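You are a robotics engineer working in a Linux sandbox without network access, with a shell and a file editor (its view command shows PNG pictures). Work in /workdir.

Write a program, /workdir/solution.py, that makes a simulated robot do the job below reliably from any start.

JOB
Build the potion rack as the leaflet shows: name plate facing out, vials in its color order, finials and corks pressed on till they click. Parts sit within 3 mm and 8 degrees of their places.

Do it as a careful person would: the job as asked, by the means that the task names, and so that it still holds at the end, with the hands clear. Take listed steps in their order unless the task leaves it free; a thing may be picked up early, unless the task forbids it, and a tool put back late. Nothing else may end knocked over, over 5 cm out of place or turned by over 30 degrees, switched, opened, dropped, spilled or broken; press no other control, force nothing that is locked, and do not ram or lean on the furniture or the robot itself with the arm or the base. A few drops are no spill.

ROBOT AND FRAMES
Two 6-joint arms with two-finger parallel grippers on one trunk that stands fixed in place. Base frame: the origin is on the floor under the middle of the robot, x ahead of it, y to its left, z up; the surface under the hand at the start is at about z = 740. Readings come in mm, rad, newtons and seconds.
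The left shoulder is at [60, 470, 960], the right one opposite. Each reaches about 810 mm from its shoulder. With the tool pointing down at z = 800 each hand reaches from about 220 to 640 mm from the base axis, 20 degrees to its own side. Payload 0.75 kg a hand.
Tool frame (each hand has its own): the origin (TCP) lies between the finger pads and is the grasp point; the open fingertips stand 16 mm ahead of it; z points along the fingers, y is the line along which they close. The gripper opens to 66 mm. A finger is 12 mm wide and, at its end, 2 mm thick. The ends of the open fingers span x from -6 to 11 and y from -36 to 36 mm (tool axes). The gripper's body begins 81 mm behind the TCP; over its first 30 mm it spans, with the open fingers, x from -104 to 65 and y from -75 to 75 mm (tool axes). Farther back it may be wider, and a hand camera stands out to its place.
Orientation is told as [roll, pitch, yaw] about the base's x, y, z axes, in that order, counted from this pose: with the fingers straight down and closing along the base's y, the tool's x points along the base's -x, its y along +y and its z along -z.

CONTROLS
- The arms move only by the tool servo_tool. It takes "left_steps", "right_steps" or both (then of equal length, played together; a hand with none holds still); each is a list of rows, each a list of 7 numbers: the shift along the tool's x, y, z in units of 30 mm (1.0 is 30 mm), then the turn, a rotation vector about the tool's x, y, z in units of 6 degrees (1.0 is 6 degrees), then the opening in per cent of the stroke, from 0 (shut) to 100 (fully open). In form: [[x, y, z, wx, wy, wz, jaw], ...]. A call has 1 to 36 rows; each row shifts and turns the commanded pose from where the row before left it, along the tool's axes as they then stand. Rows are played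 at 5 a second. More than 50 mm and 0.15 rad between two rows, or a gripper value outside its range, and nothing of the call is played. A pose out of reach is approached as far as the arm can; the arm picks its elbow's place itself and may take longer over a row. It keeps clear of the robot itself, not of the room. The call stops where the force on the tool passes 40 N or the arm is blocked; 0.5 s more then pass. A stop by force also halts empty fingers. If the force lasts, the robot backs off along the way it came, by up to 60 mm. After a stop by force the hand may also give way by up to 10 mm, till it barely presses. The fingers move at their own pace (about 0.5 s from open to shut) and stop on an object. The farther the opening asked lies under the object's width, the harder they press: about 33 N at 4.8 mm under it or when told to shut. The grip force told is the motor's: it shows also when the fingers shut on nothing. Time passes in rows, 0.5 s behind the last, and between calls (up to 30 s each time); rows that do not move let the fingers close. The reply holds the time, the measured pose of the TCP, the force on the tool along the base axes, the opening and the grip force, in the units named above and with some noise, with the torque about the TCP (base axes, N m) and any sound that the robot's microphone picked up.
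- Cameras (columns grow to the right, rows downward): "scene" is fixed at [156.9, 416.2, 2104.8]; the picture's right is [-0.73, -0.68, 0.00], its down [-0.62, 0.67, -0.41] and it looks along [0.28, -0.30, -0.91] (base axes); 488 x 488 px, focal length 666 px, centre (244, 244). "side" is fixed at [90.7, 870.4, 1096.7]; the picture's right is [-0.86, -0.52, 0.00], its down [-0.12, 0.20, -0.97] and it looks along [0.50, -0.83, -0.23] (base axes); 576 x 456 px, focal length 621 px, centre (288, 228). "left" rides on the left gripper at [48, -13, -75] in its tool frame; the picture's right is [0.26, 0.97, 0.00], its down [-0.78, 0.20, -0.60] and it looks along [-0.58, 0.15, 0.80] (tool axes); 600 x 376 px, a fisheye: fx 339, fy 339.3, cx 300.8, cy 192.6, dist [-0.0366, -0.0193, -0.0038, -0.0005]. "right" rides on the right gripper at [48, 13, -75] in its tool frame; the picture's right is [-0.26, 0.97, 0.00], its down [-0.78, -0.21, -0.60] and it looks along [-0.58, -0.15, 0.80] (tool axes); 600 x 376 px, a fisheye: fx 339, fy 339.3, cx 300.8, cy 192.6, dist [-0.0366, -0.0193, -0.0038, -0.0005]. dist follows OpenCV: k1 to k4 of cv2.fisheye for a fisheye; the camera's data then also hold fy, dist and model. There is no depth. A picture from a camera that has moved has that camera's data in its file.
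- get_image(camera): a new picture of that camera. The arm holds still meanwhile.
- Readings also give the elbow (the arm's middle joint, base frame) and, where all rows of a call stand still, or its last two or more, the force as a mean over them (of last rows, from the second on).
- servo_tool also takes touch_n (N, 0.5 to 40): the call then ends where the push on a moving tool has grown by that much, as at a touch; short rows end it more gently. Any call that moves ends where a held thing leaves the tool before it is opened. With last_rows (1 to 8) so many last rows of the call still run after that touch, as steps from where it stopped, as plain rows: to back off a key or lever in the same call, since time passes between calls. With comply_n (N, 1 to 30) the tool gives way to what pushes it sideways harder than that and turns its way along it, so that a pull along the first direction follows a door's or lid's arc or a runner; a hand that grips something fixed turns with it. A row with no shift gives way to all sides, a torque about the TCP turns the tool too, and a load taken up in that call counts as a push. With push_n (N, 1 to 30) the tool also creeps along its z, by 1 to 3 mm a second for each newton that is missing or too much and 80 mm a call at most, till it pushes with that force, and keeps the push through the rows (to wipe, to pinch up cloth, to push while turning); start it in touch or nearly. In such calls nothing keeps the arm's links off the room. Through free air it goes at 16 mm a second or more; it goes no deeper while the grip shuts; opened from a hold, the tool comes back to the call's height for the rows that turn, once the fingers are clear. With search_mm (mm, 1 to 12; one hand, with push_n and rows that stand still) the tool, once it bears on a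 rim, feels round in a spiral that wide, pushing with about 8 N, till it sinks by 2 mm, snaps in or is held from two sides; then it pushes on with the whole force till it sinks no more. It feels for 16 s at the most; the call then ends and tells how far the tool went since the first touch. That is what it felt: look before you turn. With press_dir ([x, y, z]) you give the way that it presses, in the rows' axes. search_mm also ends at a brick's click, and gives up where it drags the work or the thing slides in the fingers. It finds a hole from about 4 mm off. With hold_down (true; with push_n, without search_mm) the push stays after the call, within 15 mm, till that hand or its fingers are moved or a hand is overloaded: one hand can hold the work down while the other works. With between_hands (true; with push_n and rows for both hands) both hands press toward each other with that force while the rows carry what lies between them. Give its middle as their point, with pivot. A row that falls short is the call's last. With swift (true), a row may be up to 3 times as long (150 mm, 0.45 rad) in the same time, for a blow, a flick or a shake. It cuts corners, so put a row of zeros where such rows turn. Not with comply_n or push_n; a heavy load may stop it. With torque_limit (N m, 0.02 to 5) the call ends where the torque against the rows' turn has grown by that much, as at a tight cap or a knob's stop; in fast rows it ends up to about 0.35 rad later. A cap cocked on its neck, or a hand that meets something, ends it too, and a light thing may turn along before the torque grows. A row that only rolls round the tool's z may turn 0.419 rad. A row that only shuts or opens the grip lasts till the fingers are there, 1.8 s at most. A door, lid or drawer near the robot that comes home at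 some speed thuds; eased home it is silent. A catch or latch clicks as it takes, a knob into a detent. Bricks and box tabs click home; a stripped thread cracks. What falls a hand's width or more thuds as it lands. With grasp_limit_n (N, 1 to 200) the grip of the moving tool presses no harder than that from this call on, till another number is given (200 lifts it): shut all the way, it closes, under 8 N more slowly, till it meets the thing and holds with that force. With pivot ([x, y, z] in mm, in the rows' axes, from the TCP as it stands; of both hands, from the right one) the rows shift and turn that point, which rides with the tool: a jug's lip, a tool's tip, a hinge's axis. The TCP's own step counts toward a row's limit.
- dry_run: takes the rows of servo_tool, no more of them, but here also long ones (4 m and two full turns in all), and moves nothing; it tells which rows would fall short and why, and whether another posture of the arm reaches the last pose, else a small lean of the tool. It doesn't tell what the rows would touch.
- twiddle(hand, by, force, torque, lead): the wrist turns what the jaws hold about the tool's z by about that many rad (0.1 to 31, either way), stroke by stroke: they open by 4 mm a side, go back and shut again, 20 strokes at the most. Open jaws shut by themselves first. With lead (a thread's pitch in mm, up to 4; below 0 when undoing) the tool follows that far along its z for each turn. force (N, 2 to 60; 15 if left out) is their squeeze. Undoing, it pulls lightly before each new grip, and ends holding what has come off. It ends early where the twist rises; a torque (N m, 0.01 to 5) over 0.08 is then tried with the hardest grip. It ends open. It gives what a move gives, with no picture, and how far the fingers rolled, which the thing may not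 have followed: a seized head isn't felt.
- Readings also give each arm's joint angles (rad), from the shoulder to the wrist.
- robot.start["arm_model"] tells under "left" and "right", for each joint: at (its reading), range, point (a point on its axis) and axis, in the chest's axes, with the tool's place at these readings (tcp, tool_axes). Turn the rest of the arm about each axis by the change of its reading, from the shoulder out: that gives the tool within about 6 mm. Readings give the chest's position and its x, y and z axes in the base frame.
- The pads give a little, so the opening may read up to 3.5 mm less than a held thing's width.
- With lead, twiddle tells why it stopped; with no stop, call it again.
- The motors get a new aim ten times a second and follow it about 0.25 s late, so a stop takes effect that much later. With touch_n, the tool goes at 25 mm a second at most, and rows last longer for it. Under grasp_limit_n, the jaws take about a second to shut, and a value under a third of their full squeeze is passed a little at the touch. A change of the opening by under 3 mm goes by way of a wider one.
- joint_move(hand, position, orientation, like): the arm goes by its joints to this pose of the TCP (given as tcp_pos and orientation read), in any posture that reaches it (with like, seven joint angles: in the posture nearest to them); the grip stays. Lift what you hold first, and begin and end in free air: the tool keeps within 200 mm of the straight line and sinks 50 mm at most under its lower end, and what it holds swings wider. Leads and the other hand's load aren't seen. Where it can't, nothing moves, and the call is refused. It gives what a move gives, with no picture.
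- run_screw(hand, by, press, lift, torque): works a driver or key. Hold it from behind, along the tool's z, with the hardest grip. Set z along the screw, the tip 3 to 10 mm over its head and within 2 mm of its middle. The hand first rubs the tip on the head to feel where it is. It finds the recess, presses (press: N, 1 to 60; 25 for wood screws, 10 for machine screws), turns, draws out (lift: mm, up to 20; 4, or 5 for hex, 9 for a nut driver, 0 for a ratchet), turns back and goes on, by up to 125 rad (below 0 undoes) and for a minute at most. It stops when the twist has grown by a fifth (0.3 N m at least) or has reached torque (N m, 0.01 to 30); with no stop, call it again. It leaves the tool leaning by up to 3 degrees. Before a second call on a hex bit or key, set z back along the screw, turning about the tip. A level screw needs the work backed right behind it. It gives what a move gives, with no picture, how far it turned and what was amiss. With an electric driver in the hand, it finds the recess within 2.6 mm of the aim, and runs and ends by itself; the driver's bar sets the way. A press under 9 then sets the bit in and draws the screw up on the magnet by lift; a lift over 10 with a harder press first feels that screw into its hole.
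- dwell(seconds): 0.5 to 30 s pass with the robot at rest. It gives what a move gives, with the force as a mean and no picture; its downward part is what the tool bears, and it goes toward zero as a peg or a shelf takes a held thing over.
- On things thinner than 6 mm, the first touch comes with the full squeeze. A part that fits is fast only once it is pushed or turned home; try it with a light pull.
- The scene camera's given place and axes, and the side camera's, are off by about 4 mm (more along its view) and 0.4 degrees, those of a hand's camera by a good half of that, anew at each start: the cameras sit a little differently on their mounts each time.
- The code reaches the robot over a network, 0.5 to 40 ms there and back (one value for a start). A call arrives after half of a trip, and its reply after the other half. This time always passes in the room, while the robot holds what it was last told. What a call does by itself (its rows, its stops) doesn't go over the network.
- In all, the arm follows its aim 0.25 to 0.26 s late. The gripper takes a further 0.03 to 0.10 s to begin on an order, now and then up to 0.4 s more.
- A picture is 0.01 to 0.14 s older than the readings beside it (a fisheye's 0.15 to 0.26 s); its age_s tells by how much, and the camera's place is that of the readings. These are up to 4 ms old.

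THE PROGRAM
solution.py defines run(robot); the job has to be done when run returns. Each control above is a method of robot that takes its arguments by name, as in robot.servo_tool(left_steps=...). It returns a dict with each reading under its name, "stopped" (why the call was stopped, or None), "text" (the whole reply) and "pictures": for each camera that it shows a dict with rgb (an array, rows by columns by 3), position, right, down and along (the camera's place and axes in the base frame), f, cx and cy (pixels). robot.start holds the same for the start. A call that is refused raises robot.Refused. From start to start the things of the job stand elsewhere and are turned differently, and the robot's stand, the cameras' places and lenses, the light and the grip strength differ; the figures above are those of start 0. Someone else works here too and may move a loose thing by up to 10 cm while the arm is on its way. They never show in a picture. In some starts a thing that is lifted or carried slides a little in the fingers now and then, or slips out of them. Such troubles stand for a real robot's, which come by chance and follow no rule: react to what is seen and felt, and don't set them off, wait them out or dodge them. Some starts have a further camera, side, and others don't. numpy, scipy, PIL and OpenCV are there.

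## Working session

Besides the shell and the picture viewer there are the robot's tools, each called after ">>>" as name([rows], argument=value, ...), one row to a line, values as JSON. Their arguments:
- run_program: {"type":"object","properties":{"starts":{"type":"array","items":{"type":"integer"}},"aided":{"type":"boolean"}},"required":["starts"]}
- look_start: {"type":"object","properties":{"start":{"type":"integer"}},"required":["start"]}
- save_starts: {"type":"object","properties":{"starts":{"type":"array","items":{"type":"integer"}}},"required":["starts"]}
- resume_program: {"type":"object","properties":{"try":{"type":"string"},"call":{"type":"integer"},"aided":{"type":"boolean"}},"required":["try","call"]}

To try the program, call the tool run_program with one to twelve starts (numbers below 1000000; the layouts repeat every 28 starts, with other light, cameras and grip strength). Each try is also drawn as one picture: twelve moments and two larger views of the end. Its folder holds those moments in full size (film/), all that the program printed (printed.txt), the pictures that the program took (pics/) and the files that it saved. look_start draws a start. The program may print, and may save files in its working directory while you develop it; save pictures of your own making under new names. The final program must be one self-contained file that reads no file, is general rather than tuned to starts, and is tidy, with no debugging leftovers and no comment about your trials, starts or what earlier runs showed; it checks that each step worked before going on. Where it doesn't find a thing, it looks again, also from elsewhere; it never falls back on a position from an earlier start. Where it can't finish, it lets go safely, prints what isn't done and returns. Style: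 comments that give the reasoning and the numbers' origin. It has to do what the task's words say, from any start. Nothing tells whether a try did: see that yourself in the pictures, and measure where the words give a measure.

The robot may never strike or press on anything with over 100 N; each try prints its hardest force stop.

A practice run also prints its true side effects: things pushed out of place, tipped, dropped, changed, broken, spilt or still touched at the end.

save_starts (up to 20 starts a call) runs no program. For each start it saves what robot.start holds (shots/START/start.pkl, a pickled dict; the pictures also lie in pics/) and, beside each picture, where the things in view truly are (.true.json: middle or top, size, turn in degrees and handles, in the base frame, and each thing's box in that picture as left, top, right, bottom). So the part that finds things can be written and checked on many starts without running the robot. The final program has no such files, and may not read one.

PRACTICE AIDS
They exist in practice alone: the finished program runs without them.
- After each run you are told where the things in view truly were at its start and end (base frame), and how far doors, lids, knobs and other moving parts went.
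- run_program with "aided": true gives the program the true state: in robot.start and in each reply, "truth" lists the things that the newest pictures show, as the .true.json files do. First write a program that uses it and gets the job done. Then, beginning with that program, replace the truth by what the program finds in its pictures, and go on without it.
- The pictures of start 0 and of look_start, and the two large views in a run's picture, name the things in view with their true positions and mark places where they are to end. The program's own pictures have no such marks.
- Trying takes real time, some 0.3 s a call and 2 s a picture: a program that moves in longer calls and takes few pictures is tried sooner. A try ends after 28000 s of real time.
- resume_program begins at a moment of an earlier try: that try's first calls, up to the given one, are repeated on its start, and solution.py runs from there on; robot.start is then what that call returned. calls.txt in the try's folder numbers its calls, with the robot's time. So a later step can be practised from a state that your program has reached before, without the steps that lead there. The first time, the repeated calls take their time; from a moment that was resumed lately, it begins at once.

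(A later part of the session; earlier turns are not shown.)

View /workdir/tmp/a.png

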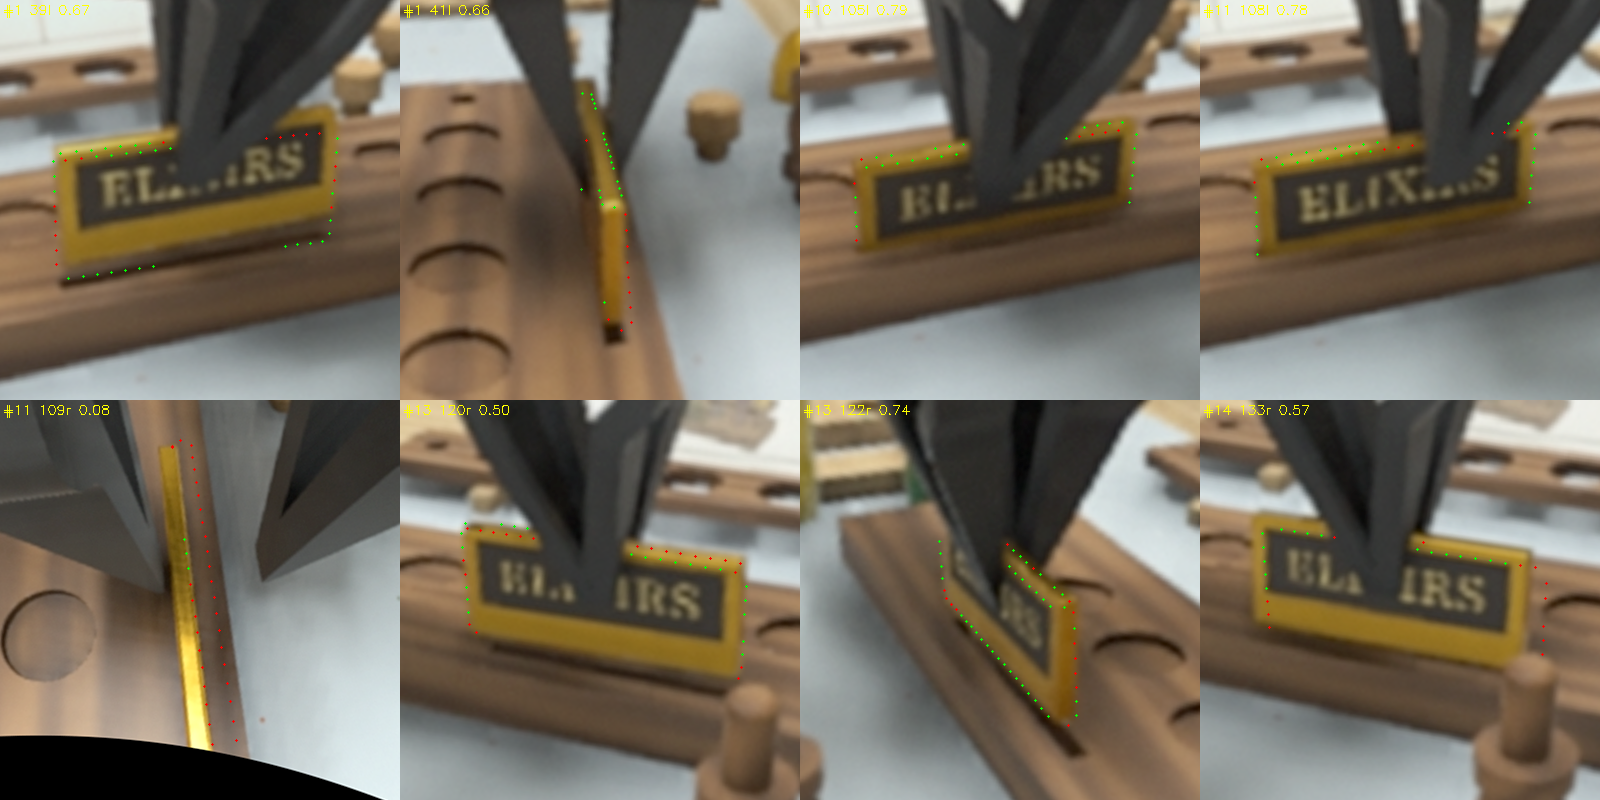

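```bash
cd /workdir; wc -l src/*.py dev/*.py; cat src/00_head.py src/10_shapes.py
```

```text
   101 src/00_head.py
   216 src/10_shapes.py
   114 src/20_kit.py
   228 src/30_vision.py
   219 src/35_find.py
   294 src/40_arm.py
   205 src/50_cell.py
   154 src/60_plan.py
   247 src/70_job.py
    39 dev/base0.py
    25 dev/e1.py
    24 dev/e2.py
    14 dev/e3.py
    24 dev/e4.py
    27 dev/e5.py
    16 dev/e6.py
    92 dev/hooks.py
    14 dev/kin0.py
    88 dev/log.py
   130 dev/track0.py
  2271 total
"""Build the potion rack: name plate, posts, rail, finials, vials, corks.

All lengths are mm and all angles rad, unless a name or a comment says degrees.
"World" is the frame of the work board: its origin lies under the middle of the rack base's
row of holes, x points away from the robot, y to its left, and z is the height over the floor.
"""
import collections
import copy
import functools
import itertools

import cv2
import numpy as np
from scipy.spatial.transform import Rotation

DEG = np.pi / 180
UP = np.array([0.0, 0.0, 1.0])


# ---------------------------------------------------------------------------------------------
# Poses, as 4 x 4 matrices
# ---------------------------------------------------------------------------------------------

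def norm(v):
    return np.linalg.norm(v, axis=-1)


def unit(v):
    v = np.asarray(v, float)
    return v / (norm(v)[..., None] + 1e-12)


def angle_between(a, b):
    return float(np.arccos(np.clip(unit(a) @ unit(b), -1, 1)))


def wrap(a):
    return (a + np.pi) % (2 * np.pi) - np.pi


def rot_about(axis, a):
    """The rotation about a coordinate axis; like the next few, it takes arrays of angles or poses too."""
    i, j, R = (axis + 1) % 3, (axis + 2) % 3, np.zeros((*np.shape(a), 3, 3))
    R[..., axis, axis], R[..., i, i], R[..., j, j], R[..., j, i], R[..., i, j] = 1, np.cos(a), np.cos(a), np.sin(a), -np.sin(a)
    return R


rot_x, rot_y, rot_z = (functools.partial(rot_about, axis) for axis in range(3))


def rot(vector):
    return cv2.Rodrigues(np.array(vector, float))[0]


def rot_vector(R):
    return Rotation.from_matrix(R).as_rotvec()


def pose(position=(0, 0, 0), R=np.eye(3)):
    T = np.zeros((*np.broadcast_shapes(np.shape(position)[:-1], R.shape[:-2]), 4, 4))
    T[..., :3, :3], T[..., :3, 3], T[..., 3, 3] = R, position, 1
    return T


def turned(R):
    return pose(R=R)


def inverse(T):
    return pose(-T[:3, :3].T @ T[:3, 3], T[:3, :3].T)


def apply(T, points):
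    moved = np.asarray(points, float) @ T[..., :3, :3].swapaxes(-1, -2)
    return moved + (T[:3, 3] if T.ndim == 2 else T[..., None, :3, 3])


def shifted(T, by):
    return pose(T[..., :3, 3] + by, T[..., :3, :3])


def motion(step, pivot):
    """The rigid motion that turns by step[3:] about the pivot and then shifts by step[:3]."""
    R = rot(step[3:])
    return pose(pivot + step[:3] - R @ pivot, R)


def difference(A, B):
    """Shift and rotation vector that take pose B to pose A."""
    return np.r_[A[:3, 3] - B[:3, 3], rot_vector(A[:3, :3] @ B[:3, :3].T)]


def turn_onto(a, b):
    """The smallest rotation that takes direction a to direction b."""
    axis = np.cross(a, b)
    return rot(unit(axis if norm(axis) > 1e-9 else np.cross(a, (0.3, 0.9, 0.1))) * angle_between(a, b))


def spread(shift, turn):
    """Covariance of a pose from its standard deviations along and about x, y, z."""
    return np.diag(np.r_[np.broadcast_to(shift, 3), np.broadcast_to(turn, 3)] ** 2 + 1e-10)


# ---------------------------------------------------------------------------------------------
# Shapes. Each can be hit by rays, list its edges and tell a point's distance, in its own frame.
# ---------------------------------------------------------------------------------------------

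def tint(rgb):
    """Red and blue against green, and brightness, as logarithms; the 25 calms the grain of dark pixels."""
    rgb = np.asarray(rgb, np.float32) + 25
    return np.log(np.stack([rgb[..., 0] / rgb[..., 1], rgb[..., 2] / rgb[..., 1], rgb.mean(-1)], -1))


class Material:
    """`lit` is its RGB lit from above, `usual` its median RGB over all sides. `spreads` are the
    standard deviations of its tint: along its hue, across its hue, and in brightness."""

    def __init__(self, lit, usual, spreads):
        self.lit, self.mean, self.spreads = np.array(lit, float), tint(usual), np.float32(spreads)
        a, b = unit(self.mean[:2])
        self.axes = np.float32([[a, -b, 0], [b, a, 0], [0, 0, 1]])

    def likelihood(self, tints):
        """Student's densities, whose long tails allow for shadows and glints.
        Haze and grain of a few levels of RGB blur the hue the more, the darker the pixel."""
        variances = self.spreads ** 2 + np.exp(-2 * tints[..., 2:]) * np.float32([4, 1.2, 0]) ** 2
        z = ((tints - self.mean) @ self.axes) ** 2 / variances
        return 1 / (np.sqrt(variances.prod(-1)) * (1 + (z[..., 0] + z[..., 1]) / 6) ** 4 * (1 + z[..., 2] / 3) ** 2)


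class Block:
    """A box, or a wedge where `top` gives other x and y spans for its upper face.

    holes are (x, y, radius, depth) and slots (x span, y span), both in the upper face.
    pitch is the distance between edge samples, or None where the edges are not to be matched.
    """

    def __init__(self, x, y, z, material, top=None, holes=(), slots=(), pitch=4.0):
        self.material, self.holes, self.slots, self.z = material, holes, slots, z
        rings = [np.array([(a[i], b[j], h) for i, j in ((0, 0), (1, 0), (1, 1), (0, 1))], float)
                 for (a, b), h in zip(((x, y), top or (x, y)), z)]
        self.corners = np.vstack(rings)
        low, high = rings
        sides = unit(np.cross(np.roll(low, -1, 0) - low, high - low))
        self.normals = np.vstack([sides, -UP, UP])
        self.levels = np.r_[(sides * low).sum(1), -z[0], z[1]]
        lines = [(low[i], high[i]) for i in range(4)]
        for sx, sy in slots:
            rings.append(np.array([(sx[i], sy[j], z[1]) for i, j in ((0, 0), (1, 0), (1, 1), (0, 1))], float))
        lines += [(ring[i - 1], ring[i]) for ring in rings for i in range(4)]
        curves = [line_samples(a, b, pitch) for a, b in lines if pitch]
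        curves += [circle_samples((hx, hy, z[1]), r, 20 if r > 10 else 14) for hx, hy, r, _ in holes]
        self.samples = np.vstack(curves) if curves else np.zeros((0, 6))

    def edges(self, eye):
        return self.samples

    def hit(self, eye, rays, up):
        slope = rays @ self.normals.T
        t = (self.levels - self.normals @ eye) / np.where(abs(slope) < 1e-9, 1e-9, slope)
        entry = np.where(slope < 0, t, -np.inf)
        face, near = entry.argmax(1), entry.max(1)
        found = (near > 0) & (near < np.where(slope > 0, t, np.inf).min(1))
        light = shade(self.normals @ up)[face]
        at = eye[:2] + np.where(found, near, 0)[:, None] * rays[:, :2]
        drift = rays[:, :2] / np.maximum(-rays[:, 2:], 1e-3)
        for x, y, radius, depth in self.holes:
            inside = (face == 5) & (norm(at - (x, y)) < radius)
            floor = inside & (norm(at + depth * drift - (x, y)) < radius)
            light = np.where(floor, 0.85 if depth < 4 else 0.5, np.where(inside, 0.4, light))
            if depth >= self.z[1] - self.z[0]:
                found &= ~floor
        for x, y in self.slots:
            inside = (face == 5) & (at[:, 0] > x[0]) & (at[:, 0] < x[1]) & (at[:, 1] > y[0]) & (at[:, 1] < y[1])
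            light = np.where(inside, 0.3, light)
        return np.where(found, near, np.inf), light[:, None] * self.material.lit

    def distance(self, points):
        out = points @ self.normals.T - self.levels
        gap = norm(np.maximum(out, 0)) + np.minimum(out.max(-1), 0)
        for x, y, radius, depth in self.holes:
            floor = self.z[1] - depth if depth < self.z[1] - self.z[0] else -np.inf
            gap = np.maximum(gap, np.minimum(radius - norm(points[..., :2] - (x, y)), points[..., 2] - floor))
        return gap

    def shell(self, pitch):
        """Points all over the surface."""
        c = self.corners[[0, 4, 3, 7, 1, 5, 2, 6]].reshape(2, 2, 2, 3)
        steps = [np.linspace(0, 1, int(norm(np.diff(c, axis=k)).mean() / pitch) + 2) for k in range(3)]
        mix = np.array([w for w in itertools.product(*steps) if {0, 1} & set(w)])
        return np.einsum('ni,nj,nk,ijkd->nd', *(np.c_[1 - w, w] for w in mix.T), c)


class Lathe:
    """A turned solid about z, from its profile of (z, radius) pairs, bottom to top."""

    def __init__(self, profile, material):
        self.material = material
        self.profile = np.array([(profile[0][0], 0), *profile, (profile[-1][0], 0)], float)
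        z, r = self.profile.T
        self.corners = np.array(list(itertools.product((-r.max(), r.max()), (-r.max(), r.max()), (z[0], z[-1]))))
        self.rims = np.vstack([circle_samples((0, 0, h), radius, int(8 + 2 * radius))
                               for h, radius in profile if radius > 1])
        self.z0, self.r0, self.dz, self.dr = z[:-1], r[:-1], np.diff(z), np.diff(r)

    def edges(self, eye):
        """The rims, and on each cone the two lines along which the line of sight grazes it."""
        curves = [self.rims]
        for z, r, dz, dr in zip(self.z0, self.r0, self.dz, self.dr):
            graze = (r + dr / dz * (eye[2] - z)) / (norm(eye[:2]) + 1e-9) if dz > 0 else 1
            if abs(graze) < 1:
                for a in np.arctan2(eye[1], eye[0]) + np.arccos(graze) * np.array([-1, 1]):
                    out = np.array([np.cos(a), np.sin(a), 0])
                    curves.append(line_samples(out * r + UP * z, out * (r + dr) + UP * (z + dz), 1.5))
        return np.vstack(curves)

    def hit(self, eye, rays, up):
        # Each piece of the profile is taken as a cone: ray and cone meet at the roots of a quadratic.
        dz = np.maximum(self.dz, 1e-3)
        k = self.dr / dz
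        radius, growth = self.r0 + k * (eye[2] - self.z0), rays[:, 2:] * k
        a = (rays[:, :2] ** 2).sum(1)[:, None] - growth ** 2
        b = (rays[:, :2] @ eye[:2])[:, None] - radius * growth
        square = b * b - a * (eye[:2] @ eye[:2] - radius ** 2)
        t = (-b - np.sqrt(np.maximum(square, 0))) / np.where(abs(a) < 1e-12, 1e-12, a)
        along = (eye[2] + t * rays[:, 2:] - self.z0) / dz
        t = np.where((square > 0) & (t > 0) & (along >= 0) & (along <= 1), t, np.inf)
        piece, near = t.argmin(1), t.min(1)
        outward = unit(eye[:2] + np.minimum(near, 1e4)[:, None] * rays[:, :2])
        normals = unit(np.c_[outward, -k[piece]])
        return near, shade(normals @ up)[:, None] * self.material.lit

    def distance(self, points):
        z, r = points[..., 2:] - self.z0, norm(points[..., :2])[..., None] - self.r0
        along = np.clip((z * self.dz + r * self.dr) / (self.dz ** 2 + self.dr ** 2 + 1e-9), 0, 1)
        gap = np.hypot(z - along * self.dz, r - along * self.dr).min(-1)
        inside = norm(points[..., :2]) < np.interp(points[..., 2], *self.profile.T, left=0, right=0)
        return np.where(inside, -gap, gap)

    def shell(self, pitch):
        z, r = self.profile[1:-1].T
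        return np.vstack([circle_samples((0, 0, h), np.interp(h, z, r), 10)[:, :3]
                          for h in np.linspace(z[0], z[-1], int(np.ptp(z) / pitch) + 2)])


def shade(upness):
    """The light comes from above: upright faces show a good half of a level face's brightness."""
    return np.clip(0.58 + 0.42 * upness, 0.4, 1)


def line_samples(a, b, pitch):
    """Points along a line, each with its direction."""
    n = max(1, int(norm(b - a) / pitch))
    return np.c_[a + np.outer((np.arange(n) + 0.5) / n, b - a), np.tile(unit(b - a), (n, 1))]


def circle_samples(centre, radius, n):
    a = np.arange(n) * 2 * np.pi / n
    return np.c_[centre + radius * np.c_[np.cos(a), np.sin(a), 0 * a], -np.sin(a), np.cos(a), 0 * a]


class Thing:
    """Shapes at a pose T. `looks` is what the cameras see of it, where that differs (glass)."""

    def __init__(self, kind, shapes, T=np.eye(4), looks=None):
        self.kind, self.shapes, self.T = kind, shapes, T
        self.looks = shapes if looks is None else looks
        self.material = self.looks[0].material
        self.corners = np.vstack([s.corners for s in shapes])
        self.middle = (self.corners.min(0) + self.corners.max(0)) / 2
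        self.radius = norm(self.corners - self.middle).max()

    @property
    def centre(self):
        return apply(self.T, self.middle)

    @property
    def axis(self):
        return self.T[:3, 2]

    def at(self, T):
        other = copy.copy(self)
        other.T = T
        return other

    def distance(self, points):
        local = apply(inverse(self.T), points)
        return np.min([s.distance(local) for s in self.shapes], 0)


def gaps(points, things, far=25.0):
    """How far each point is from the nearest of the things, or `far` if it is farther."""
    flat = points.reshape(-1, 3)
    found, low, high = np.full(len(flat), far), flat.min(0), flat.max(0)
    for thing in things:
        corners = apply(thing.T, thing.corners)
        a, b = corners.min(0) - far, corners.max(0) + far
        if (a < high).all() and (b > low).all():
            near = np.nonzero(flat[:, 2] < b[2])[0]
            for k in (1, 0):
                near = near[(flat[near, k] > a[k]) & (flat[near, k] < b[k])]
            found[near] = np.minimum(found[near], thing.distance(flat[near]))
    return found.reshape(points.shape[:-1])


def trace(things, eye, rays):
    """For each ray: how far it gets, the colour that it meets and the index of that thing."""
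    depth, which = np.full(len(rays), np.inf), np.full(len(rays), -1)
    colour = np.tile(CLUTTER.lit, (len(rays), 1))
    for index, thing in enumerate(things):
        towards = thing.centre - eye
        near = np.nonzero(norm(towards - (rays @ towards)[:, None] * rays) < thing.radius)[0]
        for shape in thing.looks if len(near) else ():
            t, c = shape.hit(apply(inverse(thing.T), eye), rays[near] @ thing.T[:3, :3], thing.T[2, :3])
            first = t < depth[near]
            depth[near[first]], colour[near[first]], which[near[first]] = t[first], c[first], index
    return depth, colour, which
```

```bash
cd /workdir; cat src/20_kit.py
```

```text
# ---------------------------------------------------------------------------------------------
# The kit and the work place. Sizes and colours are measured from pictures of them.
# ---------------------------------------------------------------------------------------------

MAT = Material((190, 203, 205), (185, 198, 200), (0.012, 0.011, 0.2))
TABLE = Material((195, 172, 128), (185, 163, 121), (0.026, 0.012, 0.2))
PINE = Material((208, 177, 129), (175, 147, 104), (0.035, 0.018, 0.3))
WALNUT = Material((150, 114, 82), (120, 91, 65), (0.045, 0.018, 0.3))
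DARK_WOOD = Material((130, 95, 66), (81, 59, 40), (0.06, 0.02, 0.22))
CORK = Material((190, 152, 98), (145, 113, 71), (0.028, 0.014, 0.3))
BRASS = Material((190, 135, 25), (138, 98, 21), (0.18, 0.045, 0.2))
BLACK = Material((45, 45, 45), (36, 34, 31), (0.06, 0.04, 0.3))
PAPER = Material((235, 235, 228), (215, 215, 207), (0.04, 0.02, 0.2))
CLUTTER = Material((130, 110, 80), (120, 103, 76), (0.2, 0.12, 0.5))        # whatever else there is
POTIONS = dict(red=Material((200, 55, 50), (128, 58, 52), (0.2, 0.08, 0.2)),
               yellow=Material((215, 185, 40), (160, 133, 44), (0.24, 0.045, 0.22)),
               green=Material((55, 155, 70), (60, 108, 59), (0.19, 0.1, 0.18)),
               blue=Material((50, 98, 195), (58, 81, 124), (0.19, 0.07, 0.22)),
               purple=Material((130, 68, 175), (93, 63, 111), (0.2, 0.06, 0.2)))

TABLE_Z, MAT_Z, BASE_Z = 740.0, 751.0, 769.0
TABLE_EDGE = -204.0
SEAT_Y = 43.0 * np.array([2, 1, 0, -1, -2])     # the leaflet's order, red to purple, runs left to right
POST_Y = np.array([122.0, -122.0])
SLOT_X = -40.0


def bar(x, y, top, material, **cuts):
    return Thing('fixture', [Block(x, y, (MAT_Z, top), material, **cuts)])


def basket(side):
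    """A cloth basket beside the board, with round corners; the cloth is heaped over its rim."""
    def span(near, far):
        return sorted((side * near, side * far))
    body = [Block((63, 307), span(388, 651), (TABLE_Z, 786), CLUTTER),
            Block((92, 278), span(359, 651), (TABLE_Z, 786), CLUTTER),
            Block((90, 280), span(390, 620), (786, 820), CLUTTER, top=((130, 240), span(440, 570)))]
    corner = Lathe([(TABLE_Z, 29), (786, 29)], CLUTTER)
    return [Thing('basket', body)] + [Thing('basket', [corner], pose((x, side * 388, 0))) for x in (92, 278)]


TABLE_TOP = Thing('table', [Block((TABLE_EDGE, 600), (-650, 650), (705, TABLE_Z), TABLE, pitch=None)])
BOARD = Thing('board', [Block((-153, 163), (-329, 329), (TABLE_Z, MAT_Z - 1), PINE, pitch=None)])
WORK_MAT = Thing('board', [Block((-150.3, 160.6), (-326.1, 326.1), (MAT_Z - 1, MAT_Z), MAT)])
BASE = bar((-53, 35), (-140, 140), BASE_Z, WALNUT, slots=[((SLOT_X - 2.9, SLOT_X + 2.9), (-40.5, 40.5))],
           holes=[(0, y, 13.7, 3) for y in SEAT_Y] + [(0, y, 5.2, 10) for y in POST_Y])
HOLDERS = [bar((90.3, 150.3), (105.2, 114.8), 761, PINE), bar((90.3, 150.3), (-64.8, -55.2), 761, PINE),
           bar((78.3, 102.2), (-255, -155), 759, PINE),
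           bar((-135, 145), (-305.3, -275.3), 758.7, PINE, holes=[(5 + 60 * i, -290.3, 7.7, 4) for i in range(-2, 3)]),
           bar((-140, 150), (268, 312), 767, PINE, holes=[(5 + 60 * i, 290, 14, 13) for i in range(-2, 3)]),
           bar((-85, 25), (195, 225), 764, PINE, holes=[(x, 210, 5.6, 10) for x in (5, -65)])]
FIXTURES = [TABLE_TOP, BOARD, WORK_MAT, BASE, *HOLDERS]
BASKETS = basket(1) + basket(-1)
# An A3 card that leans back by 30 degrees behind the board; the pose is where the search begins.
LEAFLET = Thing('leaflet', [Block((0, 2), (-210, 210), (0, 297), PAPER, pitch=6.0)],
                pose((220, 0, TABLE_Z + 1), rot_y(30 * DEG)))

RAIL = Thing('rail', [Block((-22, 22), (-140, 140), (0, 8), WALNUT,
                            holes=[(0, y, 13.7, 8) for y in SEAT_Y] + [(0, y, 5.2, 8) for y in POST_Y])],
             pose((120, 25, 761)))
PLATE = Thing('plate', [Block((-2.5, 2.5), (-40, 40), (0, 34), BRASS)], pose((90, -205, 754)))
POST = Thing('post', [Lathe([(0, 3.6), (1.2, 4.6), (9, 4.6), (9, 9.8), (15.5, 9.8), (17, 7.6), (23, 8.9), (29, 9.6),
                             (34, 8.9), (38, 7.4), (39.5, 9.8), (46, 9.8), (46, 4.6), (64.6, 4.6), (66, 3.4)],
                            DARK_WOOD)])
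FINIAL = Thing('finial', [Lathe([(0, 11), (13.5, 12), (21, 10), (27, 6.3), (30.2, 2.6), (31, 0.5)], BRASS)])
STOPPER = Thing('cork', [Lathe([(0, 4.8), (3, 6.3), (10, 6.5), (10, 10.4), (23, 10.5), (24, 9.6)], CORK)])
VIALS = {name: Thing(name, [Lathe([(0, 13), (72, 13), (77, 9.7), (88, 10.3)], MAT)],
                     looks=[Lathe([(2.5, 10.6), (66, 10.6)], potion)])
         for name, potion in POTIONS.items()}
ROUND_PARTS = [*VIALS.values(), *[FINIAL] * 2, *[POST] * 2, *[STOPPER] * 5]
ROUND = {part.kind: part for part in ROUND_PARTS}


def fingers(opening):
    """The two fingers in the tool's frame: wedges from the knuckles to 16 mm ahead of the TCP."""
    def across(side, inner, outer):
        return sorted((side * (opening / 2 + inner), side * (opening / 2 + outer)))
    shapes = []
    for side in (-1, 1):
        shapes.append(Block((-24.3, 20.3), across(side, 6, 29.3), (-45, 16), BLACK,
                            top=((-1.8, 8.1), across(side, 0, 2.3)), pitch=1.0))
        shapes.append(Block((-29, 31), across(side, 4, 28), (-80, -41), BLACK, pitch=None))
    return Thing('fingers', shapes)


# The rest of the hand: its body, the camera (on one side or the other) and the block across from it.
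HAND_BODY = [Block(x, y, z, BLACK, pitch=None) for x, y, z in (((-36, 28), (-75, 75), (-150, -81)),
                                                             ((28, 67), (-26, 26), (-112, -71)),
                                                             ((-104, -36), (-23, 23), (-152, -104)),
                                                             ((-38, 38), (-38, 38), (-230, -150)))]


LIMB = Thing('limb', [Lathe([(0, 42), (300, 42)], BLACK)])
TRUNK = Thing('trunk', [Block((-200, 100), (-350, 350), (0, 1300), BLACK, pitch=None)])       # in the base frame


@functools.cache
def hand(opening):
    return Thing('hand', [*fingers(opening).shapes, *HAND_BODY])


def ground(places):
    """The height of the fixtures at these places (x, y), down to the floors of their holes."""
    places = np.asarray(places, float)[..., :2]
    height = np.full(places.shape[:-1], TABLE_Z)
    for block in (thing.shapes[0] for thing in FIXTURES):
        height = np.where(((places > block.corners[0, :2]) & (places < block.corners[2, :2])).all(-1),
                          block.z[1], height)
        for x, y, radius, depth in block.holes:
            height = height - depth * (norm(places - (x, y)) < radius)
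    return height
```

```bash
cd /workdir; cat src/30_vision.py
```

```text
# ---------------------------------------------------------------------------------------------
# Pictures, and fitting known shapes to their edges
# ---------------------------------------------------------------------------------------------

def interpolate(image, pixels):
    flat = pixels.reshape(len(pixels), -1, 2).astype(np.float32)
    return cv2.remap(image, flat, None, cv2.INTER_LINEAR, borderMode=cv2.BORDER_REPLICATE).reshape(
        *pixels.shape[:-1], -1)


class View:
    """A picture with its lens; T is the camera's pose (x right, y down, z along the view)."""

    def __init__(self, picture):
        self.rgb = picture['rgb'].astype(np.float32)
        u, _, vt = np.linalg.svd(np.array([picture['right'], picture['down'], picture['along']], float).T)
        self.T = pose(picture['position'], u @ vt)
        self.focal = np.array([picture['f'], picture.get('fy', picture['f'])])
        self.middle = np.array([picture['cx'], picture['cy']]) - 0.5     # to array indices
        self.size = np.array(self.rgb.shape[1::-1])
        self.angles = np.linspace(0, 1.35, 2000)                         # off the axis, past any corner
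        self.radii = np.tan(self.angles)
        if picture.get('model') == 'fisheye':
            self.radii = self.angles * np.polyval([*picture['dist'][::-1], 1], self.angles ** 2)
        self.own = []       # the hand's own fingers and load, which hide things

    @property
    def eye(self):
        return self.T[:3, 3]

    def colours(self):
        return Colours(self)

    def moved(self, M):
        other = copy.copy(self)
        other.T, other.own = M @ self.T, [t.at(M @ t.T) for t in self.own]
        return other

    def project(self, points):
        c = apply(inverse(self.T), points)
        r = norm(c[..., :2]) + 1e-9
        scale = np.interp(np.arctan2(r, c[..., 2]), self.angles, self.radii) / r
        return c[..., :2] * scale[..., None] * self.focal + self.middle

    def rays(self, pixels):
        m = (pixels - self.middle) / self.focal
        r = norm(m) + 1e-9
        a = np.interp(r, self.radii, self.angles)
        return np.concatenate([m * (np.sin(a) / r)[..., None], np.cos(a)[..., None]], -1) @ self.T[:3, :3].T

    def inside(self, pixels, border=3):
        """Within the picture, whose corners are black from 340 px off its middle."""
        return ((pixels > border) & (pixels < self.size - 1 - border)).all(-1) & (norm(pixels - self.middle) < 335)

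    def sample(self, pixels):
        return interpolate(self.rgb, pixels)

    def balance(self, things):
        """Undo the exposure and the colour cast, by the mat, or by the table if no mat is in view."""
        pixels = np.mgrid[4:self.size[0]:8, 4:self.size[1]:8].reshape(2, -1).T.astype(float)
        expected, seen = trace([*things, *self.own], self.eye, self.rays(pixels))[1], self.sample(pixels)
        warmth = np.log((seen[:, 0] + 1) / (seen[:, 2] + 1))
        for colour, plausible in ((MAT.lit, warmth < 0.25), (TABLE.lit, warmth > 0.3)):
            shown = (norm(expected - colour) < 1) & plausible & (seen[:, 1] > 80)
            if shown.sum() > 25:
                self.rgb = self.rgb * (colour / np.median(seen[shown], 0)).astype(np.float32)
                return


def probe(view, movers, scenery, pivot, reach):
    """Look across each visible edge of the movers for the change of colour that belongs there.

    Returns for each edge point: how it moves (px) with the movers' shift and turn, and how well
    the picture fits (about 1 for a full edge) at every half pixel up to `reach` to both sides.
    """
    samples = []
    for thing in movers:
        for shape in thing.looks:
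            s = shape.edges(apply(inverse(thing.T), view.eye))
            samples.append(np.c_[apply(thing.T, s[:, :3]), s[:, 3:] @ thing.T[:3, :3].T])
    samples = np.vstack(samples)
    samples = samples[view.inside(view.project(samples[:, :3]))]
    things = [*movers, *scenery, *view.own]
    sight = samples[:, :3] - view.eye
    samples = samples[trace(things, view.eye, unit(sight))[0] > norm(sight) - 2]
    points, pixels = samples[:, :3], view.project(samples[:, :3])
    # Samples that crowd into the same two pixels would count the same evidence again.
    first = np.unique(np.rint(pixels / 2) @ (1, 1000), return_index=True)[1]
    points, pixels = points[first], pixels[first]
    along = unit(view.project(points + 0.1 * samples[first, 3:]) - pixels)
    across = np.c_[-along[:, 1], along[:, 0]]
    sides = pixels + np.array([-2.2, -0.3, 0.3, 2.2])[:, None, None] * across
    _, colours, which = trace(things, view.eye, view.rays(sides.reshape(-1, 2)))
    colours, which = colours.reshape(4, -1, 3), which.reshape(4, -1)
    step = colours[2] - colours[1]
    # Keep edges that are strong, the more so if only the shading makes them, and that stand alone:
    # the lens blurs two within 2 px into one.
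    keep = norm(step) > np.where(which[1] == which[2], 48, 25)
    keep &= np.maximum(norm(colours[0] - colours[1]), norm(colours[2] - colours[3])) < 0.4 * norm(step)
    points, pixels, along, across, step = (a[keep] for a in (points, pixels, along, across, step))
    offsets = np.arange(-reach - 1, reach + 1.1, 0.5)
    if not keep.any():
        return np.zeros((0, 6)), np.zeros((0, len(offsets) - 4)), np.zeros(0), pixels
    path = pixels[:, None] + offsets[:, None] * across[:, None]
    seen = sum(view.sample(path + side * along[:, None]) for side in (-1.2, 0, 1.2)) / 3
    change = seen[:, 4:] - seen[:, :-4]
    match = np.einsum('ijk,ik->ij', change, unit(step))
    match *= np.clip((match / (norm(change) + 2) - 0.4) * 5, 0, 1) * view.inside(path[:, 2:-2], 1)
    # The blur leaves about half of a step within 2 px; shadows dim both sides alike.
    light = np.clip(seen.mean((1, 2)) / colours[1:3, keep].mean((0, 2)), 0.4, 1)
    match /= (0.5 * np.minimum(norm(step), 110) * light)[:, None]
    gradient = np.stack([((view.project(points + 0.05 * e) - pixels) * across).sum(1) / 0.05 for e in np.eye(3)], 1)
    # Edges show 0.18 px inside their darker side.
    bias = -0.18 * np.sign(step.sum(1))
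    return np.c_[gradient, np.cross(points - pivot, gradient)], match, bias, pixels


class Fit:
    """The motion of the movers that best explains the edges in the views.

    cov is how far they may be off, as shift and turn about the pivot. Afterwards M is the motion,
    share the part of the edge points that were found, and info what the edges tell of the pose.
    """

    def __init__(self, views, movers, scenery, pivot, cov):
        self.views, self.movers, self.scenery, self.pivot = views, movers, scenery, np.asarray(pivot, float)
        self.cov, self.prior = cov, np.linalg.inv(cov)
        self.step, self.info, self.share, self.count = np.zeros(6), np.zeros((6, 6)), 0.0, 0
        slopes = self.look(1)[0]
        if len(slopes) < 6:
            return
        doubt = np.percentile(norm(slopes @ np.linalg.cholesky(cov)), 80)
        reach = 2.5 * doubt
        while reach > 4:
            self.search(int(min(reach, 70)) + 2, reach / (2.5 * doubt))
            reach = min(reach, 70) / 3
        for window in (2.0, 1.2, 1.0):
            self.refine(window)

    @property
    def M(self):
        return motion(self.step, self.pivot)

    def look(self, reach):
        moved = [t.at(self.M @ t.T) for t in self.movers]
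        found = [probe(v, moved, self.scenery, self.pivot + self.step[:3], reach) for v in self.views]
        return [np.concatenate(column) for column in zip(*found)]

    def search(self, reach, scale):
        """A random search that narrows round its best poses, on ever less blurred matches."""
        slopes, match = self.look(reach)[:2]
        if len(slopes) < 6:
            return
        rng = np.random.default_rng(0)
        some = rng.permutation(len(slopes))[:350]
        slopes, match = slopes[some].astype(np.float32), np.minimum(match[some], 0.7).astype(np.float32)
        root = np.linalg.cholesky(self.cov).T * scale
        trials = np.vstack([np.zeros(6), rng.standard_normal((int(60 * reach), 6)) @ root])
        for blur in np.maximum(reach / np.array([5, 8, 13, 20]), 1):
            soft = cv2.GaussianBlur(cv2.dilate(match, np.ones((1, int(blur) | 1), np.uint8)), (0, 1), blur)
            soft[:, [0, -1]] = 0
            index = np.clip(2 * (trials.astype(np.float32) @ slopes.T + reach) + 0.5, 0, soft.shape[1] - 1)
            total = trials + self.step
            score = (soft[np.arange(len(soft)), index.astype(int)].sum(1)
                     - 0.002 * len(soft) * ((total @ self.prior) * total).sum(1))
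            best = trials[np.argsort(-score)[:30]]
            noise = rng.standard_normal((600, 30)) @ (best - best.mean(0)) / 9 + rng.standard_normal((600, 6)) @ root / 20
            trials = np.vstack([best, best[rng.integers(0, 30, 600)] + noise])
        self.step = self.step + trials[0]

    def refine(self, window):
        """Least squares on the nearest strong edge of each point, with strays weighted down."""
        slopes, match, bias, self.pixels = self.look(5)
        if len(slopes) < 6:
            self.share = self.count = 0
            return
        offsets = np.arange(-4.5, 4.6, 0.5)
        left, mid, right = match[:, :-2], match[:, 1:-1], match[:, 2:]
        peaks = np.where((mid >= left) & (mid > right) & (mid > 0.15), np.minimum(mid, 1), 0)
        i, j = np.arange(len(mid)), (peaks * np.exp(-0.5 * (offsets / (1.5 * window)) ** 2)).argmax(1)
        bend = np.minimum(left[i, j] - 2 * mid[i, j] + right[i, j], -1e-6)
        gap = offsets[j] + np.clip(0.25 * (left[i, j] - right[i, j]) / bend, -0.5, 0.5) - bias
        change = np.zeros(6)
        for _ in range(6):
            # Neighbouring points err alike, so each counts as if it were good to 1 px only.
            weight = np.minimum(2 * peaks[i, j], 1) / (1 + ((gap - slopes @ change) / window) ** 2) ** 2
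            self.info = slopes.T @ (weight[:, None] * slopes)
            change = np.linalg.solve(self.info + self.prior, slopes.T @ (weight * gap) - self.prior @ self.step)
        self.step = self.step + change
        self.found = (peaks[i, j] > 0) & (abs(gap - slopes @ change) < 1.2)
        self.count, self.share = int(self.found.sum()), float(self.found.mean())


def find_board(picture):
    """The robot's base frame in the world, from a fixed camera; None if the board isn't seen.

    Seen from straight above, the blue-grey mat with its wooden bars is a pattern that the warm
    table has nowhere else. That is matched at every turn, and then the edges are fitted.
    """
    view, cell = View(picture), 5.0

    def plan(x, y):
        return np.stack([*np.meshgrid(np.arange(*x, cell), np.arange(*y, cell), indexing='ij')], -1)

    places = plan((100, 1000), (-700, 700))
    seen = view.sample(view.project(np.dstack([places, np.full(places.shape[:2], MAT_Z)])))
    cold = np.log((seen[..., 2] + 5) / (seen[..., 0] + 5))
    cold = np.where(seen.mean(-1) > 60, cold, -0.35)         # the dark arms tell nothing
    patch, matches = plan((-250, 251), (-400, 401)), []
    for yaw in np.arange(-30, 31, 3) * DEG:
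        points = np.c_[patch.reshape(-1, 2), np.full(patch[..., 0].size, MAT_Z - 0.5)] @ rot_z(yaw)
        mat = WORK_MAT.distance(points) < 0
        for thing in (BASE, RAIL, *HOLDERS):
            low, high = apply(thing.T, thing.shapes[0].corners[[0, 2]])[:, :2]
            mat &= ~((points[:, :2] > low) & (points[:, :2] < high)).all(1)
        score = cv2.matchTemplate(cold.astype(np.float32), mat.reshape(patch.shape[:2]).astype(np.float32),
                                  cv2.TM_CCOEFF_NORMED)
        i, j = np.unravel_index(score.argmax(), score.shape)
        matches.append((score[i, j], yaw, *(places[i, j] - patch[0, 0])))
    _, yaw, x, y = max(matches)
    base = inverse(pose((x, y, 0), rot_z(yaw)))
    view = view.moved(base)
    view.balance(FIXTURES)
    fit = Fit([view], FIXTURES, [RAIL], (0, 0, MAT_Z), spread((12, 12, 0), (0, 0, 2 * DEG)))
    return inverse(fit.M) @ base if fit.share > 0.3 else None
```

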